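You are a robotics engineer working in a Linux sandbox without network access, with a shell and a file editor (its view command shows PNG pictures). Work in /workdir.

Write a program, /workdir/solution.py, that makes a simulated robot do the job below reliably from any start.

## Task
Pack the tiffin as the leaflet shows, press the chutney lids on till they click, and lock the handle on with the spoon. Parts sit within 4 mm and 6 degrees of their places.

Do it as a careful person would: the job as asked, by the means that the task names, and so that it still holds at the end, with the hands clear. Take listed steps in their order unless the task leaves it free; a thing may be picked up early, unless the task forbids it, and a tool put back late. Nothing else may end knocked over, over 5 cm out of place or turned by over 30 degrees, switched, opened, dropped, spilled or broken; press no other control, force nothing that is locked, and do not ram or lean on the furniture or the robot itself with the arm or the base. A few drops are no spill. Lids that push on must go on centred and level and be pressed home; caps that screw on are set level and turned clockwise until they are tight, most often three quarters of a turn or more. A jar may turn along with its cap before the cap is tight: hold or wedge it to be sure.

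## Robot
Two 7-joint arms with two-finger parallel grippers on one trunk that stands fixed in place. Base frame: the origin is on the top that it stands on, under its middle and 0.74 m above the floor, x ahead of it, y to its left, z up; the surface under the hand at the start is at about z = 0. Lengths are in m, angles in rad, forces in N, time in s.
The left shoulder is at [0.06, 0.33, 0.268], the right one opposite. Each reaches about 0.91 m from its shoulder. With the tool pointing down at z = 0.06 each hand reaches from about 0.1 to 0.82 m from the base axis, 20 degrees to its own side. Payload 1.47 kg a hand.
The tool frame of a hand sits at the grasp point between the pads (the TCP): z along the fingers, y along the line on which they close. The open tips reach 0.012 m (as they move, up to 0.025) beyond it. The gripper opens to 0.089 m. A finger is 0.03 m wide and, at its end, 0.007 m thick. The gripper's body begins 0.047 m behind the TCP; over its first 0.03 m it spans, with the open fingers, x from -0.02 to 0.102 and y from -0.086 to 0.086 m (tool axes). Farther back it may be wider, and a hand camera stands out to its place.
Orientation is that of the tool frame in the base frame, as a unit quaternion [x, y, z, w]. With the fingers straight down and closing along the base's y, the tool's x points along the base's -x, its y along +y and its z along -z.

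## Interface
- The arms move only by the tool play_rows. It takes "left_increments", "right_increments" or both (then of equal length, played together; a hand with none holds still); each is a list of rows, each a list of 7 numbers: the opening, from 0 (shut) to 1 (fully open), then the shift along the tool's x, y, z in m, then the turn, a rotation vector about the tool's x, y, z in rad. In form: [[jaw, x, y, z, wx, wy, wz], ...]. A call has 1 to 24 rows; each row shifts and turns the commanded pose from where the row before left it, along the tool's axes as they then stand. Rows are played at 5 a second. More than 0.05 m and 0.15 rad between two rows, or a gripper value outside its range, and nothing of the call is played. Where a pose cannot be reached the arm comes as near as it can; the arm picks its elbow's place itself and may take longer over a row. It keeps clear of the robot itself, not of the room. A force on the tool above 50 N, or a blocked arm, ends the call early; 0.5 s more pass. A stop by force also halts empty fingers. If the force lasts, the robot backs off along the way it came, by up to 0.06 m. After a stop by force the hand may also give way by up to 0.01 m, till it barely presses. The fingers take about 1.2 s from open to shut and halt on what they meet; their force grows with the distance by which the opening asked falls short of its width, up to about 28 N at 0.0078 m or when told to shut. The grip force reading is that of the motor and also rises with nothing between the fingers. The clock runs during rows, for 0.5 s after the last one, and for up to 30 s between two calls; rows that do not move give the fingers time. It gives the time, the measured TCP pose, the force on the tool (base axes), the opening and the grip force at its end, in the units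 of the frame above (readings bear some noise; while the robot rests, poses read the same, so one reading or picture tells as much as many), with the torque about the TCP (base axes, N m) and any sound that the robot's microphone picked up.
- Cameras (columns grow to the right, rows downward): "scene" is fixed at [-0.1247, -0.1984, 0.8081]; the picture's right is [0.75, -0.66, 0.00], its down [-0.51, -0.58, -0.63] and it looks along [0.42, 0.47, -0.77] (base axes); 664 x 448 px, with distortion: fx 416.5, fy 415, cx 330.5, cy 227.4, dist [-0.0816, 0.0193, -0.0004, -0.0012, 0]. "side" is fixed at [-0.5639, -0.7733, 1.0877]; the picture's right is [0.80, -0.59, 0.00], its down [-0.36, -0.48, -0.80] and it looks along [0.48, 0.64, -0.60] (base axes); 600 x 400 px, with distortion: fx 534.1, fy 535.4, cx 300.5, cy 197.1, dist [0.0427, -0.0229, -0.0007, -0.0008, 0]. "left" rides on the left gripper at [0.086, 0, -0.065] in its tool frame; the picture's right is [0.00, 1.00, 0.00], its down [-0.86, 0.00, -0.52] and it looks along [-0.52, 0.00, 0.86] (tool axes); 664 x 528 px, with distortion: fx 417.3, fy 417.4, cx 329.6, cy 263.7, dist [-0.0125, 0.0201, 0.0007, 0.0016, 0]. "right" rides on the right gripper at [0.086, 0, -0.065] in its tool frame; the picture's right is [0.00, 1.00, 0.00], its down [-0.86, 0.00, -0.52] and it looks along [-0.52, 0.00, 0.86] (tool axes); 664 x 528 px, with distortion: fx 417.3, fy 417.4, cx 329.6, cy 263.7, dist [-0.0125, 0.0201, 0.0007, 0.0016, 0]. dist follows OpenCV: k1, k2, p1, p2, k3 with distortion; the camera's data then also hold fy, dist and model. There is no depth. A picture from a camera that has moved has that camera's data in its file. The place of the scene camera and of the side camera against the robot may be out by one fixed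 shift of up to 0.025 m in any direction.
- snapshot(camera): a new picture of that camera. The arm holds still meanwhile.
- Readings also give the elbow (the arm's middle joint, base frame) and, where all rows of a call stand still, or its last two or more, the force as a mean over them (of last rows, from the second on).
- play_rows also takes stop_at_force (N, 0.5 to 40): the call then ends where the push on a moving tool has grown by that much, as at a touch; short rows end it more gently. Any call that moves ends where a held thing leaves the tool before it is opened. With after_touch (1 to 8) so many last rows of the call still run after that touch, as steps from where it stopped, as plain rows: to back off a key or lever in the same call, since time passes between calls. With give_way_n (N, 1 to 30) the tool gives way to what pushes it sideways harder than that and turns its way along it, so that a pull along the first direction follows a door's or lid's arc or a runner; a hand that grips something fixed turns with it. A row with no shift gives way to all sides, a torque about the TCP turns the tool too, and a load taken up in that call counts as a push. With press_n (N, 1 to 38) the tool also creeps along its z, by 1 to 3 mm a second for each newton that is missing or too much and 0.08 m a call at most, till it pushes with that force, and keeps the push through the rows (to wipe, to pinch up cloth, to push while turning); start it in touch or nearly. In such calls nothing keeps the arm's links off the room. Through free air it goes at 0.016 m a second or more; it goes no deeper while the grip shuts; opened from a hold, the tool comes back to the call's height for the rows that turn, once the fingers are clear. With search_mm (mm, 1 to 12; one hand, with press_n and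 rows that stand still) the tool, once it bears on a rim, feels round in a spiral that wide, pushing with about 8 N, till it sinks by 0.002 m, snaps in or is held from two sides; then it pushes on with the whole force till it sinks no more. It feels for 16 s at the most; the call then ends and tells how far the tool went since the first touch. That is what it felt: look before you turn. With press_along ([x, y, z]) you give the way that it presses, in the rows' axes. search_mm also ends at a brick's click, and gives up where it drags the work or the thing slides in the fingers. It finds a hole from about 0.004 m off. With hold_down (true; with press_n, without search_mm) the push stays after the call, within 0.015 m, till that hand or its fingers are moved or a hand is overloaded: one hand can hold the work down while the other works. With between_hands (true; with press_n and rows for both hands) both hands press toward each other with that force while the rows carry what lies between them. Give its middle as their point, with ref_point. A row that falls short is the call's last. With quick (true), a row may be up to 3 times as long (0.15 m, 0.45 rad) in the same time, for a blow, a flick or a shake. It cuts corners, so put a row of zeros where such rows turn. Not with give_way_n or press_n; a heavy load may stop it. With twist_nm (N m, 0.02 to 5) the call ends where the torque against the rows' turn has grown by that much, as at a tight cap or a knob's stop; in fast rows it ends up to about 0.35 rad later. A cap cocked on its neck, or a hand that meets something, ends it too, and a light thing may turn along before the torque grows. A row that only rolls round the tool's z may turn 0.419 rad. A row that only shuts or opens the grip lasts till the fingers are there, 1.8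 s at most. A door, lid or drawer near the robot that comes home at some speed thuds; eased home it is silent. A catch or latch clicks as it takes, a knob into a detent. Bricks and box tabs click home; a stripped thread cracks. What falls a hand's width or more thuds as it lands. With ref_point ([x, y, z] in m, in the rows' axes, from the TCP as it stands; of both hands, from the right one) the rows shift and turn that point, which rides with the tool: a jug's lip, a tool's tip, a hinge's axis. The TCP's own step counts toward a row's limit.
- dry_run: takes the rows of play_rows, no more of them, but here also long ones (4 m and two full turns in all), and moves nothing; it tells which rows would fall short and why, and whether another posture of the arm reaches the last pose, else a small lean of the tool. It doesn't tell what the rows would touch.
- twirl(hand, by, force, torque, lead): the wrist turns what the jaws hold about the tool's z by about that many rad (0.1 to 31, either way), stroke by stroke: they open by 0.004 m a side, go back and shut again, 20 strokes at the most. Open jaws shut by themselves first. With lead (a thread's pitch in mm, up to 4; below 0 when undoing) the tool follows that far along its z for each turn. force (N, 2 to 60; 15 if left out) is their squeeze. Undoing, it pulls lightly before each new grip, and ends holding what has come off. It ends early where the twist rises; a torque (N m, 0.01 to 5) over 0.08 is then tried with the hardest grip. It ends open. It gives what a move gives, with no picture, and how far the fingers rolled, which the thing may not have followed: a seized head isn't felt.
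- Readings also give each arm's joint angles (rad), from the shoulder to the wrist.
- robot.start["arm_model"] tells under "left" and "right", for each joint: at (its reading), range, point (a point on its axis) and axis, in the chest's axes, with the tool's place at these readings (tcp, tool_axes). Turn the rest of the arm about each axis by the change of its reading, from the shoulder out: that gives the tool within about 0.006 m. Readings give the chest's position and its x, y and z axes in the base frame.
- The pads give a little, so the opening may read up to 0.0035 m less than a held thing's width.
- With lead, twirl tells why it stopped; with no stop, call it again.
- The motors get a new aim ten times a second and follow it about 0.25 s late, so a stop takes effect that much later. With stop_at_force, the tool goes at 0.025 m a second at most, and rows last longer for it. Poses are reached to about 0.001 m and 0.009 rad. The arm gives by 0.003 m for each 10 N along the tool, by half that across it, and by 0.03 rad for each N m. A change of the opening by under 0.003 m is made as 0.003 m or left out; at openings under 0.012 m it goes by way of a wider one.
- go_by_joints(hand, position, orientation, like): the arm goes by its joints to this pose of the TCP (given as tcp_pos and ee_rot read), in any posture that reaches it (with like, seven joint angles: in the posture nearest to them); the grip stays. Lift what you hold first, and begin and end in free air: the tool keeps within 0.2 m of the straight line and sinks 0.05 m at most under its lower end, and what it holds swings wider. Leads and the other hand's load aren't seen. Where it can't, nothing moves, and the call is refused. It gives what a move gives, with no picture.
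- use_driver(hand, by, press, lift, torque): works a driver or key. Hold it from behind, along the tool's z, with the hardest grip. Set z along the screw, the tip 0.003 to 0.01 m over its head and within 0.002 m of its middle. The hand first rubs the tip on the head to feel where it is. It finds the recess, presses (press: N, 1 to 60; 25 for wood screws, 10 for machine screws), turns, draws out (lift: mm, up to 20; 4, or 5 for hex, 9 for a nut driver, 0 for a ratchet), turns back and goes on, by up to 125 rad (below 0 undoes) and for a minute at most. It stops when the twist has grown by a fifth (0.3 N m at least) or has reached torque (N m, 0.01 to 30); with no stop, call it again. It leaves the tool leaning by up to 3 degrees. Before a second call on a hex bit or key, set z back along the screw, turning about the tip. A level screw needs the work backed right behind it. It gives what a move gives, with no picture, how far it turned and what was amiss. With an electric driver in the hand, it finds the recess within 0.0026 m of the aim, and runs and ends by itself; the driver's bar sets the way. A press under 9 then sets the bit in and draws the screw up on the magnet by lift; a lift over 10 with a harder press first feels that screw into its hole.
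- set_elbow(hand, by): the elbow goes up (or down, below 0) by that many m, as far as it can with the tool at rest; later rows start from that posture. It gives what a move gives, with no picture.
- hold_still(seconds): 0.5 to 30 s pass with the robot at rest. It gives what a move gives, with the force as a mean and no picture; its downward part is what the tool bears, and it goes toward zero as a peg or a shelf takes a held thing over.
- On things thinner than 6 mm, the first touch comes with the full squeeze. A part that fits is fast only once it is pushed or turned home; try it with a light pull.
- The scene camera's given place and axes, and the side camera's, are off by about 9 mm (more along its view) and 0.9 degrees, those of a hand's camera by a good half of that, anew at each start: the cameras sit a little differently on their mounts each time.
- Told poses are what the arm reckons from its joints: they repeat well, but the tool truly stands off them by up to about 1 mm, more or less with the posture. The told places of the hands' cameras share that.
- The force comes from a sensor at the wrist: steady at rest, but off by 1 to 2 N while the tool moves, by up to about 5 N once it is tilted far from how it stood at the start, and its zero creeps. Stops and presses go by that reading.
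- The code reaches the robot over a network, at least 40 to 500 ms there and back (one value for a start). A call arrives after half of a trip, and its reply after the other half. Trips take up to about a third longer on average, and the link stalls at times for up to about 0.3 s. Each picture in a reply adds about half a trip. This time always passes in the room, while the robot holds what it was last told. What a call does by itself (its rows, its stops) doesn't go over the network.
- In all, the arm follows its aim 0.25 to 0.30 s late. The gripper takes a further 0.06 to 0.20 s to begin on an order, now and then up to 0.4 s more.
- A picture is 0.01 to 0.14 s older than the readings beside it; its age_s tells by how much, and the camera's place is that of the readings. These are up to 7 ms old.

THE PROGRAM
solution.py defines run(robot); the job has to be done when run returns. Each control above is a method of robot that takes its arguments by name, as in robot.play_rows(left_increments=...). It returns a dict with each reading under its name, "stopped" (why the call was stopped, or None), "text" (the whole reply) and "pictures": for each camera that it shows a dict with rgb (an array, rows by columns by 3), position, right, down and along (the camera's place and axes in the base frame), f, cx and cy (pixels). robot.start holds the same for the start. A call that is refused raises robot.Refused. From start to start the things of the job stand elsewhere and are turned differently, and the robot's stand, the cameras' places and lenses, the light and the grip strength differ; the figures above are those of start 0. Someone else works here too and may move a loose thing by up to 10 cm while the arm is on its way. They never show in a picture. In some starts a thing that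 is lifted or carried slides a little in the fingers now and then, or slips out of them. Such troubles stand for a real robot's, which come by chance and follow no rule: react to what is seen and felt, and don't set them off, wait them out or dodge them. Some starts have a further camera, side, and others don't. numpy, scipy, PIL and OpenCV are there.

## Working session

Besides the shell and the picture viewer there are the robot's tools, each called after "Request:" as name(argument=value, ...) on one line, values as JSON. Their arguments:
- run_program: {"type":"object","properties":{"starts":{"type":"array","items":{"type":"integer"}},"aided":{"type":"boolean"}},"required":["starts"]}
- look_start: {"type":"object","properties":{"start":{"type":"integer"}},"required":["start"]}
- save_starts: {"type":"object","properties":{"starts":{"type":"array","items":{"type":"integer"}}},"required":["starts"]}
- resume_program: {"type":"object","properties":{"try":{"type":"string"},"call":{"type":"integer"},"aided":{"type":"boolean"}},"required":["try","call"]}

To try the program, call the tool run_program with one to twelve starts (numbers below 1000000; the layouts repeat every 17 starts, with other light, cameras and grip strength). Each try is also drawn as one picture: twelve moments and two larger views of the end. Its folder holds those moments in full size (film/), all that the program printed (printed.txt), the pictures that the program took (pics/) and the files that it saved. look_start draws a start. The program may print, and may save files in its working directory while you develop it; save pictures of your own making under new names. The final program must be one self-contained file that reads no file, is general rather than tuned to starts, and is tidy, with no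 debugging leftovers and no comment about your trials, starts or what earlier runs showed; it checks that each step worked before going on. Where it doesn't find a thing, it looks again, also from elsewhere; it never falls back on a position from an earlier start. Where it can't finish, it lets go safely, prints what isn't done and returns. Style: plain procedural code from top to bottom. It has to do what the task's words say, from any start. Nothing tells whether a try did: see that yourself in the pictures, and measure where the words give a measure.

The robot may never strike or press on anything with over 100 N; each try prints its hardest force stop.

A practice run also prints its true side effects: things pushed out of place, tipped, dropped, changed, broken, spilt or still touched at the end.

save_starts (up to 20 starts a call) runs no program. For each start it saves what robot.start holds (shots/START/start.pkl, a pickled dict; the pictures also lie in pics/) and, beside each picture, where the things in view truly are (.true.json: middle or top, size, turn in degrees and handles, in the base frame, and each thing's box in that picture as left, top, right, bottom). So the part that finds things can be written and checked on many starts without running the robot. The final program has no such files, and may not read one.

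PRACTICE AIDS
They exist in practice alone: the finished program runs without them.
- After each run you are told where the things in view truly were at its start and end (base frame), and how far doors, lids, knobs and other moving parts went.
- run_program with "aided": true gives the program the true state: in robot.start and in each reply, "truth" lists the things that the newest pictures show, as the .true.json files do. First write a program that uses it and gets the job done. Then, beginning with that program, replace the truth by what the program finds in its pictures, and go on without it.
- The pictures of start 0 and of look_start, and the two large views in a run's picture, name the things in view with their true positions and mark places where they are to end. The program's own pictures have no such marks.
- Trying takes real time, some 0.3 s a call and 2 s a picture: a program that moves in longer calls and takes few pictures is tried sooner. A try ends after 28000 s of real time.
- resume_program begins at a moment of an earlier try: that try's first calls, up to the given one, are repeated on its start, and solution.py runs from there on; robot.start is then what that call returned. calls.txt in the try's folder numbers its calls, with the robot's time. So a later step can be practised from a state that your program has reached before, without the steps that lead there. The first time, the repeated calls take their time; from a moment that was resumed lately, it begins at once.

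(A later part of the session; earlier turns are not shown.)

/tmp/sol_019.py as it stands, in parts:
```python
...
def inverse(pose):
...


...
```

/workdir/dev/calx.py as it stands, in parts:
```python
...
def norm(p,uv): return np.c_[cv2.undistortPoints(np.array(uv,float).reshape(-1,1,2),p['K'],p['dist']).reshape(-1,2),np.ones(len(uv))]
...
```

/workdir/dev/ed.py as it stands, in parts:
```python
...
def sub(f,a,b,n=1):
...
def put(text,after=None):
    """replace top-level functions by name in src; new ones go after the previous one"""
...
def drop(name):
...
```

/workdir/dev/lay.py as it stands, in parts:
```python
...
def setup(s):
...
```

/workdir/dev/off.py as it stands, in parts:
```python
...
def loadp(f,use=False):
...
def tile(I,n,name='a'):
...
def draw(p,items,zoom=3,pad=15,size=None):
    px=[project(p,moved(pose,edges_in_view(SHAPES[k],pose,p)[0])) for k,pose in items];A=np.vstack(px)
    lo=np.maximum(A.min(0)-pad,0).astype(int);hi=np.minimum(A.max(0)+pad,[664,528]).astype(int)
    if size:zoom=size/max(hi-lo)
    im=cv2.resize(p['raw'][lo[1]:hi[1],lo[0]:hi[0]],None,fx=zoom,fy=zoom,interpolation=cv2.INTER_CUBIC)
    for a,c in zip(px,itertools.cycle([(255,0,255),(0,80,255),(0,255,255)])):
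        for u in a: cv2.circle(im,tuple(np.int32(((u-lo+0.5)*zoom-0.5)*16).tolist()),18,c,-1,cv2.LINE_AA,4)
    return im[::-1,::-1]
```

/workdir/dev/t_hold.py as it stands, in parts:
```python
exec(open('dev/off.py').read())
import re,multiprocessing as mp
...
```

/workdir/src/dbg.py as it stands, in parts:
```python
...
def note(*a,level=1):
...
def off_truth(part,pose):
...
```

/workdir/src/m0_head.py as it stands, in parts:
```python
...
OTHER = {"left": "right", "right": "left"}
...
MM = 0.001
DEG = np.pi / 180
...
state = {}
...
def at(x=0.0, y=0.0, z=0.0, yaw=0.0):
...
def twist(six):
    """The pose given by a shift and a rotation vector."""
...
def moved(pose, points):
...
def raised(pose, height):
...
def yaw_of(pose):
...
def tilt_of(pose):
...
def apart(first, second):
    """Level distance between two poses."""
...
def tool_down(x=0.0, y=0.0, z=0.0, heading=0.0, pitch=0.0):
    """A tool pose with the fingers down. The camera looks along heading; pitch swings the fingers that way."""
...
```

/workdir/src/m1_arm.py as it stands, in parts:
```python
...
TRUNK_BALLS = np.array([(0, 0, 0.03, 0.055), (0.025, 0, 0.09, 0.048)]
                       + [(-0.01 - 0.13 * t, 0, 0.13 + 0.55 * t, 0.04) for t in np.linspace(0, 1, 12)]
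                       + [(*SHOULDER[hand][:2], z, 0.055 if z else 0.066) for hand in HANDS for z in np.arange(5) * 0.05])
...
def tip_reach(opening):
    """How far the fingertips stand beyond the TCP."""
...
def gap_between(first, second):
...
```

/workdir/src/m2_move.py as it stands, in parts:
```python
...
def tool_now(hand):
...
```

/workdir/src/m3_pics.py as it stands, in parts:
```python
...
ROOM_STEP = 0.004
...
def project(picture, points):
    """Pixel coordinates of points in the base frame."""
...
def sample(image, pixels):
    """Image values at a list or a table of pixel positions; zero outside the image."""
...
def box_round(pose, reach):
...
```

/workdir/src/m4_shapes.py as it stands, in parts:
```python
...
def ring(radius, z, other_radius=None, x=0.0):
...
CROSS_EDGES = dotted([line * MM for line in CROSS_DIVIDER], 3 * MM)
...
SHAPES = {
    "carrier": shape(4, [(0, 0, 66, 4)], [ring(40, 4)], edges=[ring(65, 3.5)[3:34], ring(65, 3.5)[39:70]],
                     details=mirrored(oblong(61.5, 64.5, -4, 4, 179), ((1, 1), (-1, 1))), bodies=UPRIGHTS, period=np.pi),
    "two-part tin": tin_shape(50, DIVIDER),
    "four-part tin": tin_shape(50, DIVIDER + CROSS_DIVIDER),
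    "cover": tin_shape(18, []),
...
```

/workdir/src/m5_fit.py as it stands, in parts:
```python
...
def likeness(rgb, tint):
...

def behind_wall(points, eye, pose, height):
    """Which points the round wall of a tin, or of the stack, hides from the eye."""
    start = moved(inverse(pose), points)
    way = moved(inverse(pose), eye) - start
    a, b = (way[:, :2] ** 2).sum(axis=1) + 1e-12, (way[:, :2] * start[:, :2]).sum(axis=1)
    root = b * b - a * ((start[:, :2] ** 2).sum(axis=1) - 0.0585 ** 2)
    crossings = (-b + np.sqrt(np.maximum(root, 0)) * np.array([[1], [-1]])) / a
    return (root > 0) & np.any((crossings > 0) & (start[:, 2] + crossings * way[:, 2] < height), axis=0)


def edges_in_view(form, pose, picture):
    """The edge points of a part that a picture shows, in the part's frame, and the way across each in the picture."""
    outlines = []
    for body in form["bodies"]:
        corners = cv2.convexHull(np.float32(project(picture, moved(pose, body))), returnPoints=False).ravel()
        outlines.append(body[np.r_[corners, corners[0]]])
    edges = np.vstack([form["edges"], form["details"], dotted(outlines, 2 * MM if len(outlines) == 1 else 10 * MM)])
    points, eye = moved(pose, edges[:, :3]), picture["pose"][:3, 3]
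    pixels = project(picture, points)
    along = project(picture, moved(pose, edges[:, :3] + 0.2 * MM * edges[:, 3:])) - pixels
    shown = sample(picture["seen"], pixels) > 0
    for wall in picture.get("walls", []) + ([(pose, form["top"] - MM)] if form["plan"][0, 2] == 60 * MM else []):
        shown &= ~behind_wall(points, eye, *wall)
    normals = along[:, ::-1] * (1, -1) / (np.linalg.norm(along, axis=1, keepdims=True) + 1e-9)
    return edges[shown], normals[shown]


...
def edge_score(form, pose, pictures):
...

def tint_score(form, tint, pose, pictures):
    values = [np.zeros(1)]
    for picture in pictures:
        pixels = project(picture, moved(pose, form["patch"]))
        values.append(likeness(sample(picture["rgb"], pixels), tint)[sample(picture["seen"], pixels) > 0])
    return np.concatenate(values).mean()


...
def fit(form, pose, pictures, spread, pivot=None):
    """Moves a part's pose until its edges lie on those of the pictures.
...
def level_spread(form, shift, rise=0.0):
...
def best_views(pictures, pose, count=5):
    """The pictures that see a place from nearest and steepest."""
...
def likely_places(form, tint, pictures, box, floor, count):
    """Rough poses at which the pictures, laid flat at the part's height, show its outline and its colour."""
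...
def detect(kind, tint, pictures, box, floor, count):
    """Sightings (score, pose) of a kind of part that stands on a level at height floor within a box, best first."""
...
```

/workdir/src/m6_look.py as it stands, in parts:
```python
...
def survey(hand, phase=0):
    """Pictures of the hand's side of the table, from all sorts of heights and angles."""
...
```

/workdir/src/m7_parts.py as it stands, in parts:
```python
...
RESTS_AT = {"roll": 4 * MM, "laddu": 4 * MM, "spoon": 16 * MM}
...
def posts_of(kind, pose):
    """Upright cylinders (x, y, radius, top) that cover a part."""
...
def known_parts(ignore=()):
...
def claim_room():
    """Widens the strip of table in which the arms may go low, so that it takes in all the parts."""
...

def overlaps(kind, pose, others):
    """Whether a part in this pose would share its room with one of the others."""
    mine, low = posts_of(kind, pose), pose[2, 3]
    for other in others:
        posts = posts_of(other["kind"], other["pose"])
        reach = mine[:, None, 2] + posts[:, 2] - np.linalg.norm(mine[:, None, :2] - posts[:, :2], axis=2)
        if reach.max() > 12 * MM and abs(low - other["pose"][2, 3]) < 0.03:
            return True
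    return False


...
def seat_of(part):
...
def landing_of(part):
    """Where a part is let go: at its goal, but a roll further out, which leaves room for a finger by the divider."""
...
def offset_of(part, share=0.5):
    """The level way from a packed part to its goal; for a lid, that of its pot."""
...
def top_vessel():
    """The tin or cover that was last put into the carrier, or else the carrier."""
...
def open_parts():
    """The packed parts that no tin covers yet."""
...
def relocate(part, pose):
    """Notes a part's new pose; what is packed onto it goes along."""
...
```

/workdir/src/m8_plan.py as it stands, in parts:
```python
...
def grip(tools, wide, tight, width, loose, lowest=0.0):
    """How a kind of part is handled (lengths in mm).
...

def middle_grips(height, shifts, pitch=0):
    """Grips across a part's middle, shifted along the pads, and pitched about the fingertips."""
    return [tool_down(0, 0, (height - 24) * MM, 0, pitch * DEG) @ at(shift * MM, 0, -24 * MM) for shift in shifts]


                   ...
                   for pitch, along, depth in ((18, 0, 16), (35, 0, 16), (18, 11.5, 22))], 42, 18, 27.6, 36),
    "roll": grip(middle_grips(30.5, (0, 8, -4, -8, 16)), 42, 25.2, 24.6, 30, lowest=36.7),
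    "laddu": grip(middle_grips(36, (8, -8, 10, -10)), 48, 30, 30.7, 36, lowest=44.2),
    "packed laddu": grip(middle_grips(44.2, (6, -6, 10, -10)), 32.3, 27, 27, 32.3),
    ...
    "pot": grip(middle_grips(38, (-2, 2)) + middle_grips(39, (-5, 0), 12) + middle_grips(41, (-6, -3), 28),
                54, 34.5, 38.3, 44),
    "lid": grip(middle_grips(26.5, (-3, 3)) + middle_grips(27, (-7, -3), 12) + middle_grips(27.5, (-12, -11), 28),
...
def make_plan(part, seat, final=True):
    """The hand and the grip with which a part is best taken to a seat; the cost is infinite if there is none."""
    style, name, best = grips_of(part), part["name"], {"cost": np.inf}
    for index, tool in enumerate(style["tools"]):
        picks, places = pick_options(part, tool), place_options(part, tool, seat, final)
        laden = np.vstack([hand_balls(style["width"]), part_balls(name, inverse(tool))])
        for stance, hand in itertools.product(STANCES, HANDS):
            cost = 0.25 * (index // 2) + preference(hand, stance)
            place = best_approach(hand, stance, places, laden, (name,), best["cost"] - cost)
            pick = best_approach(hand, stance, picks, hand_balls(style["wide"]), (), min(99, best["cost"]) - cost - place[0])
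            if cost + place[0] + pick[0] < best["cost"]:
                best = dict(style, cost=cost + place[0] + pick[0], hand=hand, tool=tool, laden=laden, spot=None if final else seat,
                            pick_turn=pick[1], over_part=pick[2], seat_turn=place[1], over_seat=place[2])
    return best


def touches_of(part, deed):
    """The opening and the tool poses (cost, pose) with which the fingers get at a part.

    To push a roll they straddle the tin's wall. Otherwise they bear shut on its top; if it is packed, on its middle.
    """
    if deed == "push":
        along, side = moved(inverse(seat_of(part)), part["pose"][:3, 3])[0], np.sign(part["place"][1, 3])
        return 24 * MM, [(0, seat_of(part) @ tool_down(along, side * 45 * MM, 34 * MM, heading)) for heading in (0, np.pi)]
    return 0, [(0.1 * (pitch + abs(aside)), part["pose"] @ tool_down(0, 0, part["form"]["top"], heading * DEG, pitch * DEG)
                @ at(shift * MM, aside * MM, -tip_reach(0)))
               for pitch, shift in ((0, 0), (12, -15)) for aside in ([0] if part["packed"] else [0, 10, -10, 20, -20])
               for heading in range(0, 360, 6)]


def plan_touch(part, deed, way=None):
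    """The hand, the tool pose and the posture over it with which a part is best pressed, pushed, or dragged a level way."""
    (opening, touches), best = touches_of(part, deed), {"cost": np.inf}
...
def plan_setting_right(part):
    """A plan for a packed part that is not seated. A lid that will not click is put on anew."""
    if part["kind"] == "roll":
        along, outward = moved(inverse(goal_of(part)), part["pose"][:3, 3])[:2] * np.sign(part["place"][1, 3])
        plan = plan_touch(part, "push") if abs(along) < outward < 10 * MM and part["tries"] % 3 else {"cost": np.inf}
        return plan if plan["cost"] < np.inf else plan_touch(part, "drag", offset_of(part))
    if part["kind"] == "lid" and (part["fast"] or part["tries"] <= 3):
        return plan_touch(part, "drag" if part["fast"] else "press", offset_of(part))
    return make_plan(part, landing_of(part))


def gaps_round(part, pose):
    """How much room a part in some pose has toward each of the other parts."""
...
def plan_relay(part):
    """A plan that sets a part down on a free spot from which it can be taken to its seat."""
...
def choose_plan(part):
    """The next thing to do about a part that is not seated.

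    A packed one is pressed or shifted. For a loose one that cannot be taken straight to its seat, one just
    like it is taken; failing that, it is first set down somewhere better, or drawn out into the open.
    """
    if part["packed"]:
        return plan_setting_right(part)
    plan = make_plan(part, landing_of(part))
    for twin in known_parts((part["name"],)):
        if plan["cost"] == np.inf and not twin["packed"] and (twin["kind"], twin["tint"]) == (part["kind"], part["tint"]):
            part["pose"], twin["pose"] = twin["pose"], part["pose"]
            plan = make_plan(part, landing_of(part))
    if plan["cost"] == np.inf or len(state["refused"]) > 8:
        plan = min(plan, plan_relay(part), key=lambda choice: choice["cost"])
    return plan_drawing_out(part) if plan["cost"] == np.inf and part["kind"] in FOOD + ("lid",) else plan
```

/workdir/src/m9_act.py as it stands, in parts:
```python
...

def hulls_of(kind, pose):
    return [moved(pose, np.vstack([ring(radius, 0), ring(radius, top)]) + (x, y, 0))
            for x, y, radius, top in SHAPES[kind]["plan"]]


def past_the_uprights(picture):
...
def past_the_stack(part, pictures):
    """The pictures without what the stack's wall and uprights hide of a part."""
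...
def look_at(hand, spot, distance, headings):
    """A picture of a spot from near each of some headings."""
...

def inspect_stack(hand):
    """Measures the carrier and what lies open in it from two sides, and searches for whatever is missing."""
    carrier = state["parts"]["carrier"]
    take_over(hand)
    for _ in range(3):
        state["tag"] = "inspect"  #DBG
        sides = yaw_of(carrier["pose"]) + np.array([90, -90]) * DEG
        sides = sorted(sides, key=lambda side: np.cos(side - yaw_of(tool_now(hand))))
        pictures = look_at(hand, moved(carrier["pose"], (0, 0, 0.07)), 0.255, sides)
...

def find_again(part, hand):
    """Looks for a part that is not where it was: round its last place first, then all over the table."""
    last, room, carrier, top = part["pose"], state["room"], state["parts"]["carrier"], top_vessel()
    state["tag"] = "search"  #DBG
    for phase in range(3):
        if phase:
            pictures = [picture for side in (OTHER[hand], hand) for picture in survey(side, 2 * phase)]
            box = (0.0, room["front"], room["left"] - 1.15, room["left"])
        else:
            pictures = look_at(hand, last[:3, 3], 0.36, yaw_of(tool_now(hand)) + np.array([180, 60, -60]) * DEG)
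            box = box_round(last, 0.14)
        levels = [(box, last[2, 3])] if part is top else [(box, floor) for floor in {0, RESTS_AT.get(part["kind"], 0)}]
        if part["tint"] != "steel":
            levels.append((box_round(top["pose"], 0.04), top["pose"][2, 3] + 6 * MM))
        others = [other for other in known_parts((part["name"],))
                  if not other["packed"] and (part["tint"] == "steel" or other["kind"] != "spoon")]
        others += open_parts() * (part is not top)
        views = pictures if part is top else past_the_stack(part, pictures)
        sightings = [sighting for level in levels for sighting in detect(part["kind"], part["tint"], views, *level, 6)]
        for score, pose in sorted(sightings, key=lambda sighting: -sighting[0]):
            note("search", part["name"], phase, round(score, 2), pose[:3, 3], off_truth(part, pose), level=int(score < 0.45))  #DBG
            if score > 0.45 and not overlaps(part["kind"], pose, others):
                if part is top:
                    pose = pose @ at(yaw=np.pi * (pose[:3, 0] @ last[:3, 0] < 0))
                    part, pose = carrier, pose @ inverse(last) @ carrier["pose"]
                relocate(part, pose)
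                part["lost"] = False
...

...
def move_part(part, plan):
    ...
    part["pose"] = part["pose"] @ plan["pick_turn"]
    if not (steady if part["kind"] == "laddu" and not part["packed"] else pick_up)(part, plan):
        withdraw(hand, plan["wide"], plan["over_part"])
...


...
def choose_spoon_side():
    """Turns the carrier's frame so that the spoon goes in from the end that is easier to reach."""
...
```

View /workdir/pics/a.png

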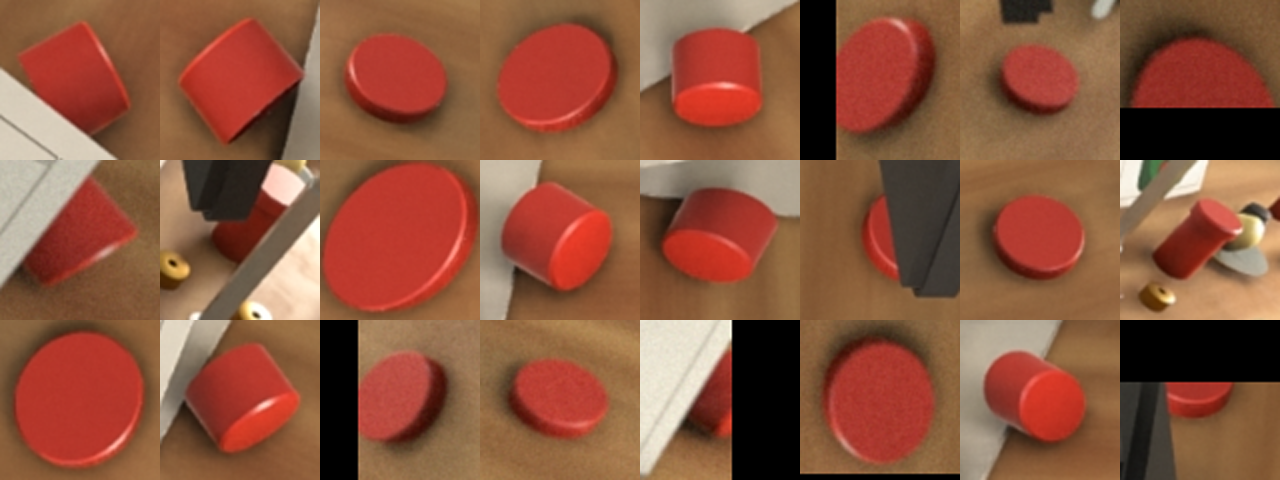

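```bash
cd /workdir; cat > /tmp/v.py <<'E'
exec(open('dev/off.py').read())
import time
def fit_tumbled(form, pose, pictures, tilts):
    middle, fits = at(z=form["top"] / 2), []
    for tilt, way in itertools.product(np.multiply(tilts, DEG), np.arange(0, 360, 45) * DEG):
        pivot = raised(pose, form["plan"][0, 2] * np.sin(tilt) + form["top"] / 2 * np.cos(tilt))
        start = pivot @ twist([0, 0, 0, tilt * np.cos(way), tilt * np.sin(way), 0]) @ inverse(middle)
        fits.append(fit(form, start, pictures, [3 * MM] * 3 + [5 * DEG] * 2 + [12 * DEG], pivot))
    return sorted(((edge_score(form, fitted, pictures), fitted) for fitted in fits),key=lambda f:-f[0])
for N in ((87,88,89),(98,102,103,107),(118,120,124,125)):
    P=[loadp(f'runs/054_start53/p{n:03d}.pkl',True) for n in N]
    form=SHAPES['pot']
    for pose in likely_places(form,'red',P,box_round(at(0.55,0),0.14),0,3):
        near=best_views(P,pose);t=time.time()
        print(N,pose[:3,3],len(near),round(edge_score(form,pose,near),2),round(tint_score(form,'red',pose,near),2))
        for s,f in fit_tumbled(form,pose,near,(15,88))[:4]:print('   ',round(s,2),moved(f,(0,0,.014)).round(4),f[:3,2].round(2),round(tint_score(form,'red',f,near),2))
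        print(time.time()-t)
E
python3 /tmp/v.py
```

```text
(87, 88, 89) [0.443 0.031 0.   ] 2 0.26 0.78
    0.58 [0.4417 0.0415 0.0043] [ 0.08 -0.35  0.93] 0.95
    0.53 [0.4404 0.0399 0.004 ] [ 0.32 -0.05  0.95] 0.95
    0.52 [0.4415 0.0387 0.0056] [0.33 0.01 0.94] 0.95
    0.5 [0.4404 0.0408 0.0035] [-0.25 -0.17  0.95] 0.95
0.46366000175476074
(87, 88, 89) [ 0.617 -0.02   0.   ] 3 0.31 0.86
    0.65 [ 0.6161 -0.0214  0.0224] [-0.54 -0.84  0.05] 0.7
    0.65 [ 0.6161 -0.0214  0.0225] [-0.54 -0.84  0.05] 0.69
    0.59 [ 0.6161 -0.0214  0.0208] [ 0.52  0.85 -0.05] 0.74
    0.42 [ 0.6183 -0.0195  0.0157] [0.05 0.19 0.98] 0.78
0.6771540641784668
(98, 102, 103, 107) [0.437 0.034 0.   ] 2 0.43 0.89
    0.56 [0.4371 0.0386 0.0151] [ 0.17 -0.43  0.89] 0.89
    0.53 [0.4401 0.0367 0.0179] [-0.23 -0.4   0.89] 0.89
    0.48 [0.4396 0.0387 0.0148] [-0.3  -0.12  0.95] 0.89
    0.48 [0.4392 0.0371 0.0166] [-0.27  0.01  0.96] 0.89
0.4657008647918701
(98, 102, 103, 107) [ 0.6155 -0.02    0.    ] 4 0.24 0.8
    0.72 [ 0.6169 -0.02    0.0199] [-0.56 -0.83  0.01] 0.67
    0.72 [ 0.6169 -0.0201  0.02  ] [-0.56 -0.83  0.01] 0.67
    0.54 [ 0.6156 -0.0211  0.0208] [ 0.57  0.82 -0.05] 0.72
    0.53 [ 0.6173 -0.0204  0.019 ] [ 0.55  0.84 -0.01] 0.72
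0.8826916217803955
(118, 120, 124, 125) [0.431  0.0415 0.    ] 3 0.18 0.54
    0.54 [0.4388 0.0418 0.0009] [ 0.26 -0.23  0.94] 0.96
    0.53 [0.4377 0.0415 0.004 ] [ 0.35 -0.34  0.87] 0.94
    0.52 [0.4394 0.0424 0.0004] [ 0.07 -0.35  0.93] 0.97
    0.47 [0.4388 0.0422 0.002 ] [0.22 0.35 0.91] 0.94
0.6781437397003174
(118, 120, 124, 125) [ 0.6185 -0.0215  0.    ] 4 0.33 0.87
    0.83 [ 0.617  -0.0198  0.0193] [-0.54 -0.84  0.03] 0.64
    0.83 [ 0.617  -0.0198  0.0193] [-0.54 -0.84  0.03] 0.64
    0.64 [ 0.6167 -0.0202  0.0189] [0.54 0.84 0.01] 0.91
    0.64 [ 0.6167 -0.0202  0.019 ] [0.53 0.85 0.01] 0.91
0.8810372352600098
```

```bash
cd /workdir; python3 - <<'E'
exec(open('dev/ed.py').read())
put('''def fit_askew(kind, pose, pictures):
    """The score and the pose, near a level one, of a part that may have landed on top of something or lean on it."""
    form, fits = SHAPES[kind], [(0, pose)]
    middle, leans = at(z=form["top"] / 2), kind != "laddu"
    for tilt, way in itertools.product((6 * DEG, 18 * DEG), np.arange(0, 360, 60) * DEG) if leans else [(0, 0)]:
        pivot = raised(pose, form["plan"][0, 2] * tilt) @ middle
        start = pivot @ twist([0, 0, 0, tilt * np.cos(way), tilt * np.sin(way), 0]) @ inverse(middle)
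        askew = fit(form, start, pictures, [3 * MM] * 3 + [4 * DEG * leans] * 3, pivot)
        if moved(askew, np.vstack(hulls_of(kind, at())))[:, 2].min() > pose[2, 3] - 4 * MM:
            fits.append((edge_score(form, askew, pictures), askew))
    return max(fits, key=lambda pair: pair[0])
''',after='likely_places')
put('''def detect(kind, tint, pictures, box, floor, count, fallen=False):
    """Sightings (score, pose) of a kind of part that stands, or has fallen, on a level within a box, best first."""
    form, found = SHAPES[kind], []
    for pose in likely_places(form, tint, pictures, box, floor, count):
        if gap_between(np.array([(*pose[:3, 3], 0)]), TRUNK_BALLS) < 0:
            continue
        near = best_views(pictures, pose)
        if form["period"] and len(form["plan"]) <= 3:
            pose = fit(form, pose, near, (2 * MM, 2 * MM, 0, 0, 0, 0))
            pose = max((pose @ at(yaw=yaw) for yaw in np.arange(0, np.pi, 1.5 * DEG)),
                       key=lambda turned: edge_score(form, turned, near[:3]))
        pose = fit(form, pose, near, level_spread(form, 1.5 * MM, 0.3 * MM))
        score = edge_score(form, pose, near)
        if fallen and len(near) > 1 and score < 0.7 and tint_score(form, tint, pose, near) > 0.3:
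            askew_score, askew = fit_askew(kind, pose, near)
            score, pose = max((score, pose), (askew_score - 0.1, askew), key=lambda pair: pair[0])
        score *= min(1, 1.6 * tint_score(form, tint, pose, near))
        if kind.endswith("tin"):
            crossed = edge_score(dict(form, edges=CROSS_EDGES, details=CROSS_EDGES[:0]), pose, near) > 0.3
            score *= crossed == (kind == "four-part tin")
        found.append((score, pose))
    return sorted(found, key=lambda sighting: -sighting[0])
''')
drop('hulls_of')
put('''def hulls_of(kind, pose):
    """Convex pieces that cover a part, as corner points."""
    return [moved(pose, np.vstack([ring(radius, 0), ring(radius, top)]) + (x, y, 0))
            for x, y, radius, top in SHAPES[kind]["plan"]]
''',after='likely_places')
sub('m5','moved(askew, np.vstack(hulls_of(kind, at())))','np.vstack(hulls_of(kind, askew))')
put('''def overlaps(kind, pose, others):
    """Whether a part in this pose would share its room with one of the others."""
    mine = posts_of(kind, pose)
    for other in others:
        posts = posts_of(other["kind"], other["pose"])
        reach = mine[:, None, 2] + posts[:, 2] - np.linalg.norm(mine[:, None, :2] - posts[:, :2], axis=2)
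        if reach.max() > 12 * MM and abs(pose - other["pose"])[2, 3] < (0.03 if other["tint"] == "steel" else 0.012):
            return True
    return False
''')
put('''def sightings_of(part, pictures, box):
    """Sightings of a lost part within a box on the table, or in the stack, best first."""
    top = top_vessel()
    if part is top:
        return detect(part["kind"], part["tint"], pictures, box, part["pose"][2, 3], 6)
    seat, steel = seat_of(part)[2, 3], part["tint"] == "steel"
    places = [(box, floor, 6) for floor in {0, RESTS_AT.get(part["kind"], 0)}]
    places += [(box_round(top["pose"], 0.04), floor, 1 if steel else 4)
               for floor in np.arange(seat if steel else top["pose"][2, 3] + 6 * MM, seat + 0.028, 8 * MM)]
    others = [other for other in known_parts((part["name"],)) if not other["packed"]] + open_parts() + [top]
    others = [other for other in others if (other["tint"] == "steel") == steel and other["kind"] != "carrier"]
    views = past_the_stack(part, pictures)
    sightings = [sighting for place in places for sighting in detect(part["kind"], part["tint"], views, *place, fallen=True)]
    return sorted((sighting for sighting in sightings if not overlaps(part["kind"], sighting[1], others)),
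                  key=lambda sighting: -sighting[0])
''',after='inspect_stack')
put('''def find_again(part, hand):
    """Looks for a part that is not where it was: round its last place first, then all over the table."""
    last, room, carrier = part["pose"], state["room"], state["parts"]["carrier"]
    state["tag"] = "search"  #DBG
    for phase in range(3):
        if phase:
            pictures = [picture for side in (OTHER[hand], hand) for picture in survey(side, 2 * phase)]
            box = (0.0, room["front"], room["left"] - 1.15, room["left"])
        else:
            pictures = look_at(hand, last[:3, 3], 0.36, yaw_of(tool_now(hand)) + np.array([180, 90, 0, -90]) * DEG)
            box = box_round(last, 0.14)
        for score, pose in sightings_of(part, pictures, box)[:1]:
            note("search", part["name"], phase, round(score, 2), pose[:3, 3], round(tilt_of(pose) / DEG), off_truth(part, pose), level=int(score < 0.5))  #DBG
            if score > 0.5:
                if part is top_vessel():
                    pose = pose @ at(yaw=np.pi * (pose[:3, 0] @ last[:3, 0] < 0))
                    part, pose = carrier, pose @ inverse(last) @ carrier["pose"]
                relocate(part, pose)
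                part["lost"] = False
                claim_room()
                return True
    return False
''')
E
cat > dev/t_fp.py <<'E'
exec(open('dev/off.py').read())
import multiprocessing as mp,time
def work(job):
    run,N,names=job;out=[]
    P=[loadp(f'runs/{run}/p{n:03d}.pkl',True) for n in N];room=state['room']
    box=(0.0, room["front"], room["left"] - 1.15, room["left"])
    for name in names:
        part=state['parts'][name];t=time.time()
        S=sightings_of(part,P,box)
        out.append(f"{run} {len(N)} {name} {time.time()-t:.0f}s: "+'; '.join(f"{s:.2f} d{apart(p,part['pose'])*1000:.0f} z{p[2,3]*1000:.0f} t{tilt_of(p)/DEG:.0f}" for s,p in S[:4]))
    return out
def pics(run,tag='search'):return [int(l.split()[2]) for l in open(f'runs/{run}/log.txt') if 'picture' in l and tag in l]
J=[('054_start53',pics('054_start53')[3:21],['red pot','green pot','red lid','green lid','upper tin','first laddu','cover','handle','spoon']),
   ('058_start69',pics('058_start69')[3:6],['fourth laddu','cover','handle','spoon']),
   ('058_start67',pics('058_start67')[:3]+pics('058_start67','inspect')[-2:],['red lid','green lid','upper tin']),
   ('058_start68',pics('058_start68')[:3]+pics('058_start68','inspect')[-4:-2],['spoon']),
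   ('057_start64',pics('057_start64','inspect')[14:16]+pics('057_start64')[:3],['middle tin']),
   ('058_start70',list(range(12,32)),['lower tin','first roll','first laddu','red pot','green lid'])]
with mp.Pool(2) as Q:
    for o in Q.map(work,J,1):print('\n'.join(o))
E
python3 dev/t_fp.py
```

```text
054_start53 18 red pot 3s: 0.29 d61 z5 t26
054_start53 18 green pot 4s: 0.73 d1 z-1 t0; 0.27 d608 z-0 t0; 0.15 d660 z-0 t0; 0.04 d162 z70 t0
054_start53 18 red lid 2s: 0.81 d0 z0 t0; 0.29 d191 z13 t21
054_start53 18 green lid 3s: 0.81 d0 z0 t0; 0.17 d223 z0 t0; 0.17 d394 z14 t24; 0.14 d381 z0 t0
054_start53 18 upper tin 8s: 0.71 d2 z1 t0; 0.17 d373 z92 t0; 0.00 d881 z1 t0; 0.00 d891 z15 t12
054_start53 18 first laddu 2s: 0.87 d0 z5 t0; 0.74 d1 z1 t0; 0.08 d328 z-0 t0; 0.00 d561 z0 t0
054_start53 18 cover 6s: 0.76 d1 z0 t0; 0.37 d611 z-0 t0; 0.32 d635 z25 t8; 0.17 d166 z152 t0
054_start53 18 handle 13s: 0.81 d1 z0 t0; 0.26 d95 z0 t0; 0.20 d74 z-0 t0; 0.14 d224 z178 t0
054_start53 18 spoon 42s: 0.95 d0 z16 t0; 0.44 d246 z1 t0; 0.42 d43 z16 t0; 0.42 d403 z0 t0
058_start69 3 fourth laddu 1s: 0.69 d10 z-0 t0; 0.60 d10 z-0 t0; 0.48 d72 z113 t0; 0.42 d130 z113 t0
058_start69 3 cover 4s: 0.82 d1 z-0 t0; 0.22 d319 z0 t0; 0.19 d220 z-0 t0; 0.18 d220 z135 t0
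058_start69 3 handle 10s: 0.89 d0 z-0 t0; 0.40 d79 z0 t0; 0.21 d206 z0 t0; 0.19 d208 z-0 t0
058_start69 3 spoon 37s: 0.95 d1 z16 t0; 0.52 d312 z0 t0; 0.50 d230 z-0 t0; 0.48 d305 z-0 t0
058_start67 5 red lid 3s: 0.80 d8 z0 t0; 0.45 d495 z70 t0; 0.44 d495 z86 t0; 0.39 d497 z78 t0
058_start67 5 green lid 4s: 0.74 d0 z0 t0; 0.71 d370 z-0 t0; 0.39 d339 z70 t0; 0.29 d343 z78 t0
058_start67 5 upper tin 5s: 0.37 d863 z0 t0; 0.00 d876 z6 t6; 0.00 d847 z-0 t0; 0.00 d525 z-0 t0
058_start68 5 spoon 27s: 0.73 d289 z16 t0; 0.47 d193 z16 t0; 0.47 d175 z16 t0; 0.45 d236 z16 t0
057_start64 5 middle tin 4s: 0.92 d63 z1 t0; 0.16 d394 z71 t0; 0.15 d352 z48 t0; 0.15 d391 z64 t0
058_start70 20 lower tin 11s: 0.52 d4 z-1 t0; 0.27 d712 z-0 t0; 0.10 d190 z4 t0; 0.09 d181 z12 t0
058_start70 20 first roll 9s: 0.48 d4 z5 t0; 0.48 d1 z1 t0; 0.16 d735 z4 t0; 0.14 d739 z-0 t0
058_start70 20 first laddu 2s: 0.36 d9 z4 t0; 0.36 d5 z-0 t0; 0.00 d377 z4 t0; 0.00 d380 z0 t0
058_start70 20 red pot 3s: 0.49 d3 z-1 t0; 0.01 d195 z1 t0; 0.00 d659 z-0 t0
058_start70 20 green lid 3s: 0.43 d11 z0 t0; 0.16 d218 z-0 t0; 0.15 d386 z18 t27; 0.08 d463 z15 t11
```

```bash
cd /workdir; cat > /tmp/v.py <<'E'
exec(open('dev/off.py').read())
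def pics(run,tag='search'):return [int(l.split()[2]) for l in open(f'runs/{run}/log.txt') if 'picture' in l and tag in l]
run='058_start67';N=pics(run)[:3]+pics(run,'inspect')[-2:]
P=[loadp(f'runs/{run}/p{n:03d}.pkl',True) for n in N];room=state['room']
S=sightings_of(state['parts']['green lid'],P,(0.0, room["front"], room["left"] - 1.15, room["left"]))
I=[]
for s,pose in S[:2]:
    print(s,pose[:3,3],room['left'])
    I+=[draw(p,[('lid',pose)],size=220,pad=35) for p in best_views(P,pose)]
tile(I,6)
E
python3 /tmp/v.py
```

```text
0.7431399372423895 [ 0.4341 -0.1734  0.0002] 0.5080000000000012Traceback (most recent call last):
  File "/tmp/v.py", line 9, in <module>
    I+=[draw(p,[('lid',pose)],size=220,pad=35) for p in best_views(P,pose)]
        ~~~~^^^^^^^^^^^^^^^^^^^^^^^^^^^^^^^^^^
  File "<string>", line 26, in draw
  File "/workdir/src/m0_head.py", line 56, in moved
    return np.asarray(points) @ pose[:3, :3].T + pose[:3, 3]
           ~~~~~~~~~~~~~~~~~~~^~~~~~~~~~~~~~~~
ValueError: matmul: Input operand 1 has a mismatch in its core dimension 0, with gufunc signature (n?,k),(k,m?)->(n?,m?) (size 3 is different from 6)
```

View /workdir/pics/a.png

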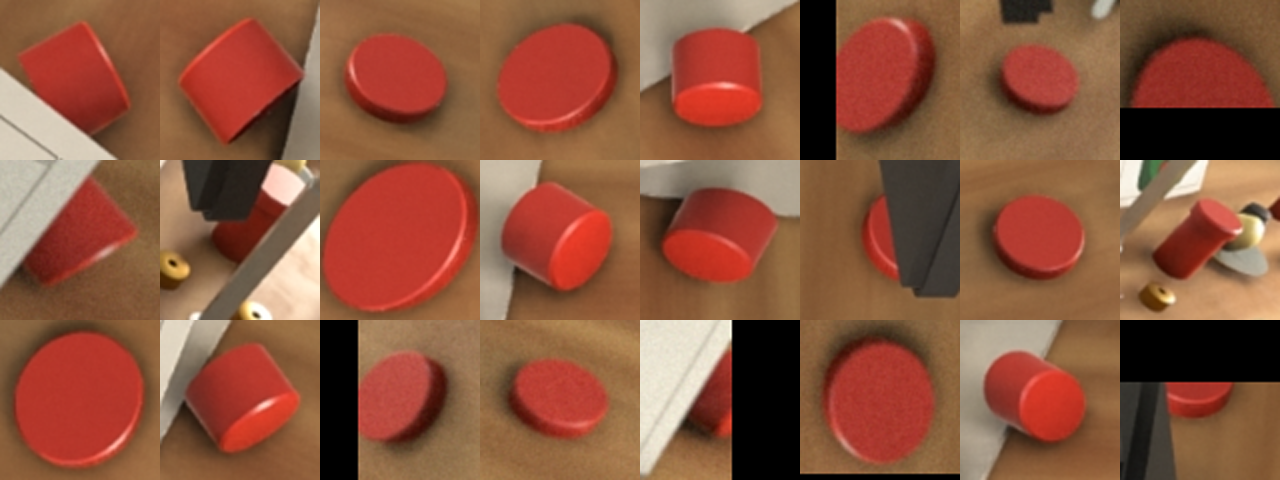

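```bash
cd /workdir; sed -i 's/edges_in_view(SHAPES\[k\],pose,p)\[0\]))/edges_in_view(SHAPES[k],pose,p)[0][:,:3]))/' dev/off.py; python3 /tmp/v.py
```

```text
0.7431399372423895 [ 0.4341 -0.1734  0.0002] 0.5080000000000012
0.7130773609758064 [ 0.0878 -0.0443 -0.    ] 0.5080000000000012
```

View /workdir/pics/a.png

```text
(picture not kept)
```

```bash
cd /workdir; python3 - <<'E'
exec(open('dev/ed.py').read())
put('''def in_view(picture, points, walls=()):
    """Which points a picture shows, past its own walls and some more."""
    shown = sample(picture["seen"], project(picture, points)) > 0
    for wall in [*picture.get("walls", ()), *walls]:
        shown &= ~behind_wall(points, picture["pose"][:3, 3], *wall)
    return shown
''',after='behind_wall')
sub('m5','''    points, eye = moved(pose, edges[:, :3]), picture["pose"][:3, 3]
''','''    points = moved(pose, edges[:, :3])
''')
sub('m5','''    shown = sample(picture["seen"], pixels) > 0
    for wall in picture.get("walls", []) + ([(pose, form["top"] - MM)] if form["plan"][0, 2] == 60 * MM else []):
        shown &= ~behind_wall(points, eye, *wall)
''','''    shown = in_view(picture, points, [(pose, form["top"] - MM)] if form["plan"][0, 2] == 60 * MM else [])
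''')
put('''def tint_score(form, tint, pose, pictures):
    values, points = [np.zeros(1)], moved(pose, form["patch"])
    for picture in pictures:
        values.append(likeness(sample(picture["rgb"], project(picture, points)), tint)[in_view(picture, points)])
    return np.concatenate(values).mean()
''')
sub('m9','            if score > 0.5:\n','            if score > 0.6 - 0.05 * phase:\n')
put('''def grip(tools, wide, tight, width, loose, lowest=0.0, leaning=()):
    """How a kind of part is handled (lengths in mm).

    tools: tool poses in the part's frame; wide, tight, loose: the openings with which it is approached, held
    and let go; width: what the jaws read on it; lowest: how high the dividers keep the TCP over its seat;
    leaning: more tool poses, good only for fetching it out from beside something tall.
    """
    return {"tools": tools, "wide": wide * MM, "tight": tight * MM, "width": width * MM, "loose": loose * MM,
            "lowest": lowest * MM, "leaning": list(leaning)}
''')
put('''def leaning_grips(height, pitches=(25, 38, -50)):
    """Grips that take a part's middle with the end of the pads, and keep their low corner at some height."""
    return [tool_down(0, 0, (height + 9 * abs(np.sin(pitch * DEG)) + 7 * np.cos(pitch * DEG)) * MM, 0, pitch * DEG)
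            @ at(-np.sign(pitch) * 6 * MM, 0, -17 * MM) for pitch in pitches]
''',after='middle_grips')
sub('m8','42, 25.2, 24.6, 30, lowest=36.7)','42, 25.2, 24.6, 30, 36.7, leaning_grips(1.5))')
sub('m8','48, 30, 30.7, 36, lowest=44.2)','48, 30, 30.7, 36, 44.2, leaning_grips(4.5))')
sub('m8','54, 34.5, 38.3, 44),','54, 34.5, 38.3, 44, leaning=leaning_grips(10)),')
sub('m8','for index, tool in enumerate(style["tools"]):','for index, tool in enumerate(style["tools"] + style["leaning"] * (not final)):')
put('''def touches_of(part, deed):
    """The opening and the tool poses (cost, pose) with which the fingers get at a part.

    To push a roll they straddle the tin's wall. Otherwise they bear on its top, or on a pot's rim;
    if the part is packed, over its middle.
    """
    if deed == "push":
        along, side = moved(inverse(seat_of(part)), part["pose"][:3, 3])[0], np.sign(part["place"][1, 3])
        return 24 * MM, [(0, seat_of(part) @ tool_down(along, side * 45 * MM, 34 * MM, heading)) for heading in (0, np.pi)]
    pitches, asides = ((0, 12), [0]) if part["packed"] else ((0, 12, 28), (0, 10, -10, 20, -20))
    asides = [aside for aside in asides if abs(aside) * MM < part["form"]["plan"][0, 2] and part["kind"] != "laddu"] or [0]
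    opening = 27 * MM * (part["kind"] == "pot")
    return opening, [(0.1 * (pitch + abs(aside)), part["pose"] @ tool_down(0, 0, part["form"]["top"], heading * DEG, pitch * DEG)
                      @ at(-15 * MM * (pitch > 0), aside * MM, -tip_reach(opening)))
                     for pitch, aside, heading in itertools.product(pitches, asides, range(0, 360, 6))]
''')
sub('m8','''    return make_plan(part, landing_of(part))


def gaps_round''','''    plan = make_plan(part, landing_of(part))
    return plan_touch(part, "drag", offset_of(part)) if plan["cost"] == np.inf and part["kind"] == "pot" else plan


def gaps_round''')
sub('m9','''    if not (steady if part["kind"] == "laddu" and not part["packed"] else pick_up)(part, plan):''','''    rolls_on = part["kind"] == "laddu" and plan["spot"] is None and part["pose"][2, 3] < 0.01
    if not (steady if rolls_on else pick_up)(part, plan):''')
E
grep -n "asides" src/m8_plan.py; cat dev/t_moved2.py
```

```text
180:    pitches, asides = ((0, 12), [0]) if part["packed"] else ((0, 12, 28), (0, 10, -10, 20, -20))
181:    asides = [aside for aside in asides if abs(aside) * MM < part["form"]["plan"][0, 2] and part["kind"] != "laddu"] or [0]
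185:                     for pitch, aside, heading in itertools.product(pitches, asides, range(0, 360, 6))]
exec(open('dev/lay.py').read())
import time,collections
rng=state['chance']=np.random.default_rng(int(sys.argv[1]));C=collections.Counter()
for s in map(int,sys.argv[1:]):
    setup(s);R=state['room'];R['free']=np.float32(ndimage.distance_transform_edt(R['bare']) * ROOM_STEP)
    choose_spoon_side()
    for part in list(state['parts'].values())[1:]:
        part.update(fast=True,tries=0)
        if part['pose'] is not None and part['kind'] in ('pot','lid','spoon'):
            keep={n:q['pose'] for n,q in state['parts'].items()};done=0
            for k in range(200):
                a=rng.uniform(0,7);d=rng.uniform(.04,.1) if part['kind'] not in FOOD else rng.uniform(.015,.04);P=at(d*np.cos(a),d*np.sin(a))@keep[part['name']]@at(yaw=rng.normal(0,.2))
                q=posts_of(part['kind'],P)
                if gaps_round(part,P).min()<.003 or (q[:,0]+q[:,2]).max()>R['front']-.02 or (q[:,1]+q[:,2]).max()>R['left']-.01 or any(((q[:,0]+q[:,2]>f)&(q[:,1]+q[:,2]>lo)&(q[:,1]-q[:,2]<hi)).any() for f,lo,hi in R['leaflets']) or gap_between(q[:,[0,1,3,2]],TRUNK_BALLS)<0:continue
                part['pose']=P;claim_room();t=time.time();plan=choose_plan(part);r='INF' if plan['cost']==np.inf else 'draw' if 'low' in plan else 'relay' if plan['spot'] is not None else 'ok'
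                C[part['kind'],r]+=1
                if r=='INF':print(s,'gap',round(gaps_round(part,P).min()*1000),'front',round(R['front'],2),'left',round(R['left'],2),round(time.time()-t),'s');print('   ',part['name'],P[:2,3].round(2),np.round(R['leaflets'],2).tolist(),flush=True)
                for n,v in keep.items():state['parts'][n]['pose']=v
                done+=1
                if done==3:break
        part['pose']=seat_of(part);part['packed']=True
print(sorted(C.items()))
```

```bash
cd /workdir; python3 - <<'E'
exec(open('dev/ed.py').read())
sub('m8','''    pitches, asides = ((0, 12), [0]) if part["packed"] else ((0, 12, 28), (0, 10, -10, 20, -20))
    asides = [aside for aside in asides if abs(aside) * MM < part["form"]["plan"][0, 2] and part["kind"] != "laddu"] or [0]
''','''    pitches = (0, 12) if part["packed"] else (0, 12, 28)
    asides = (0, 10, -10, 20, -20) if part["kind"] == "lid" and not part["packed"] else [0]
''')
E
cat > dev/t_fell.py <<'E'
exec(open('dev/lay.py').read())
import time,collections
rng=state['chance']=np.random.default_rng(int(sys.argv[1]));C=collections.Counter()
for s in map(int,sys.argv[1:]):
    setup(s);R=state['room'];R['free']=np.float32(ndimage.distance_transform_edt(R['bare']) * ROOM_STEP)
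    choose_spoon_side();c=state['parts']['carrier']['pose']
    for part in list(state['parts'].values())[1:]:
        part.update(fast=True,tries=0,misses=1)
        if part['pose'] is not None and part['name'] in ('second roll','green pot','green lid','third laddu','middle tin','cover','handle','spoon'):
            keep={n:q['pose'] for n,q in state['parts'].items()};done=0
            for k in range(400):
                u=rng.uniform(0,1)**2;xy=c[:2,3]+u*(keep[part['name']]-c)[:2,3]+rng.normal(0,.045,2);P=at(*xy,0,rng.uniform(0,7))
                q=posts_of(part['kind'],P)
                if gaps_round(part,P).min()<.001 or (q[:,0]-q[:,2]).min()<0.02 or (q[:,0]+q[:,2]).max()>R['front']-.02 or (q[:,1]+q[:,2]).max()>R['left']-.01 or any(((q[:,0]+q[:,2]>f)&(q[:,1]+q[:,2]>lo)&(q[:,1]-q[:,2]<hi)).any() for f,lo,hi in R['leaflets']) or gap_between(q[:,[0,1,3,2]],TRUNK_BALLS)<0:continue
                part['pose']=P;claim_room();t=time.time();plan=choose_plan(part);r='INF' if plan['cost']==np.inf else 'draw' if 'low' in plan else 'relay' if plan['spot'] is not None else 'ok'
                if part['pose'] is not P:
                    for n,v in keep.items():state['parts'][n]['pose']=v
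                    part['pose']=P;plan=plan_relay(part);r='relay' if plan['cost']<np.inf else 'INF'
                C[part['kind'],r]+=1
                if r in('INF','draw'):print(s,r,part['name'],P[:2,3].round(2),'carrier',c[:2,3].round(2),'d',round(apart(P,c)*1000),'gap',round(gaps_round(part,P).min()*1000),round(time.time()-t),'s',flush=True)
                for n,v in keep.items():state['parts'][n]['pose']=v
                done+=1
                if done==2:break
        part['pose']=seat_of(part);part['packed']=True
print(sorted(C.items()))
E
(timeout 560 python3 dev/t_fell.py 0 1 2 3 4 > /tmp/a.txt 2>&1 & timeout 560 python3 dev/t_fell.py 5 6 7 8 9 > /tmp/b.txt 2>&1; wait); cat /tmp/a.txt /tmp/b.txt
```

```text
0 draw second roll [0.19 0.28] carrier [0.25 0.36] d 104 gap 9 12 s
0 INF spoon [0.37 0.12] carrier [0.25 0.36] d 269 gap 163 3 s
1 INF handle [0.33 0.23] carrier [0.25 0.31] d 113 gap 3 0 s
2 INF spoon [0.39 0.1 ] carrier [0.26 0.21] d 179 gap 23 2 s
3 INF spoon [ 0.45 -0.19] carrier [0.3 0. ] d 248 gap 135 3 s
[(('cover', 'ok'), 10), (('handle', 'INF'), 1), (('handle', 'ok'), 9), (('laddu', 'ok'), 8), (('laddu', 'relay'), 2), (('lid', 'ok'), 2), (('pot', 'ok'), 10), (('roll', 'draw'), 1), (('roll', 'ok'), 9), (('spoon', 'INF'), 3), (('spoon', 'ok'), 7), (('two-part tin', 'ok'), 10)]
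7 INF spoon [ 0.4  -0.12] carrier [ 0.29 -0.  ] d 151 gap 46 3 s
7 INF spoon [ 0.3  -0.14] carrier [ 0.29 -0.  ] d 132 gap 18 3 s
8 INF spoon [ 0.3  -0.03] carrier [0.28 0.1 ] d 135 gap 31 2 s
[(('cover', 'ok'), 10), (('handle', 'ok'), 10), (('laddu', 'ok'), 10), (('pot', 'ok'), 10), (('roll', 'ok'), 10), (('spoon', 'INF'), 3), (('spoon', 'ok'), 7), (('two-part tin', 'ok'), 10)]
```

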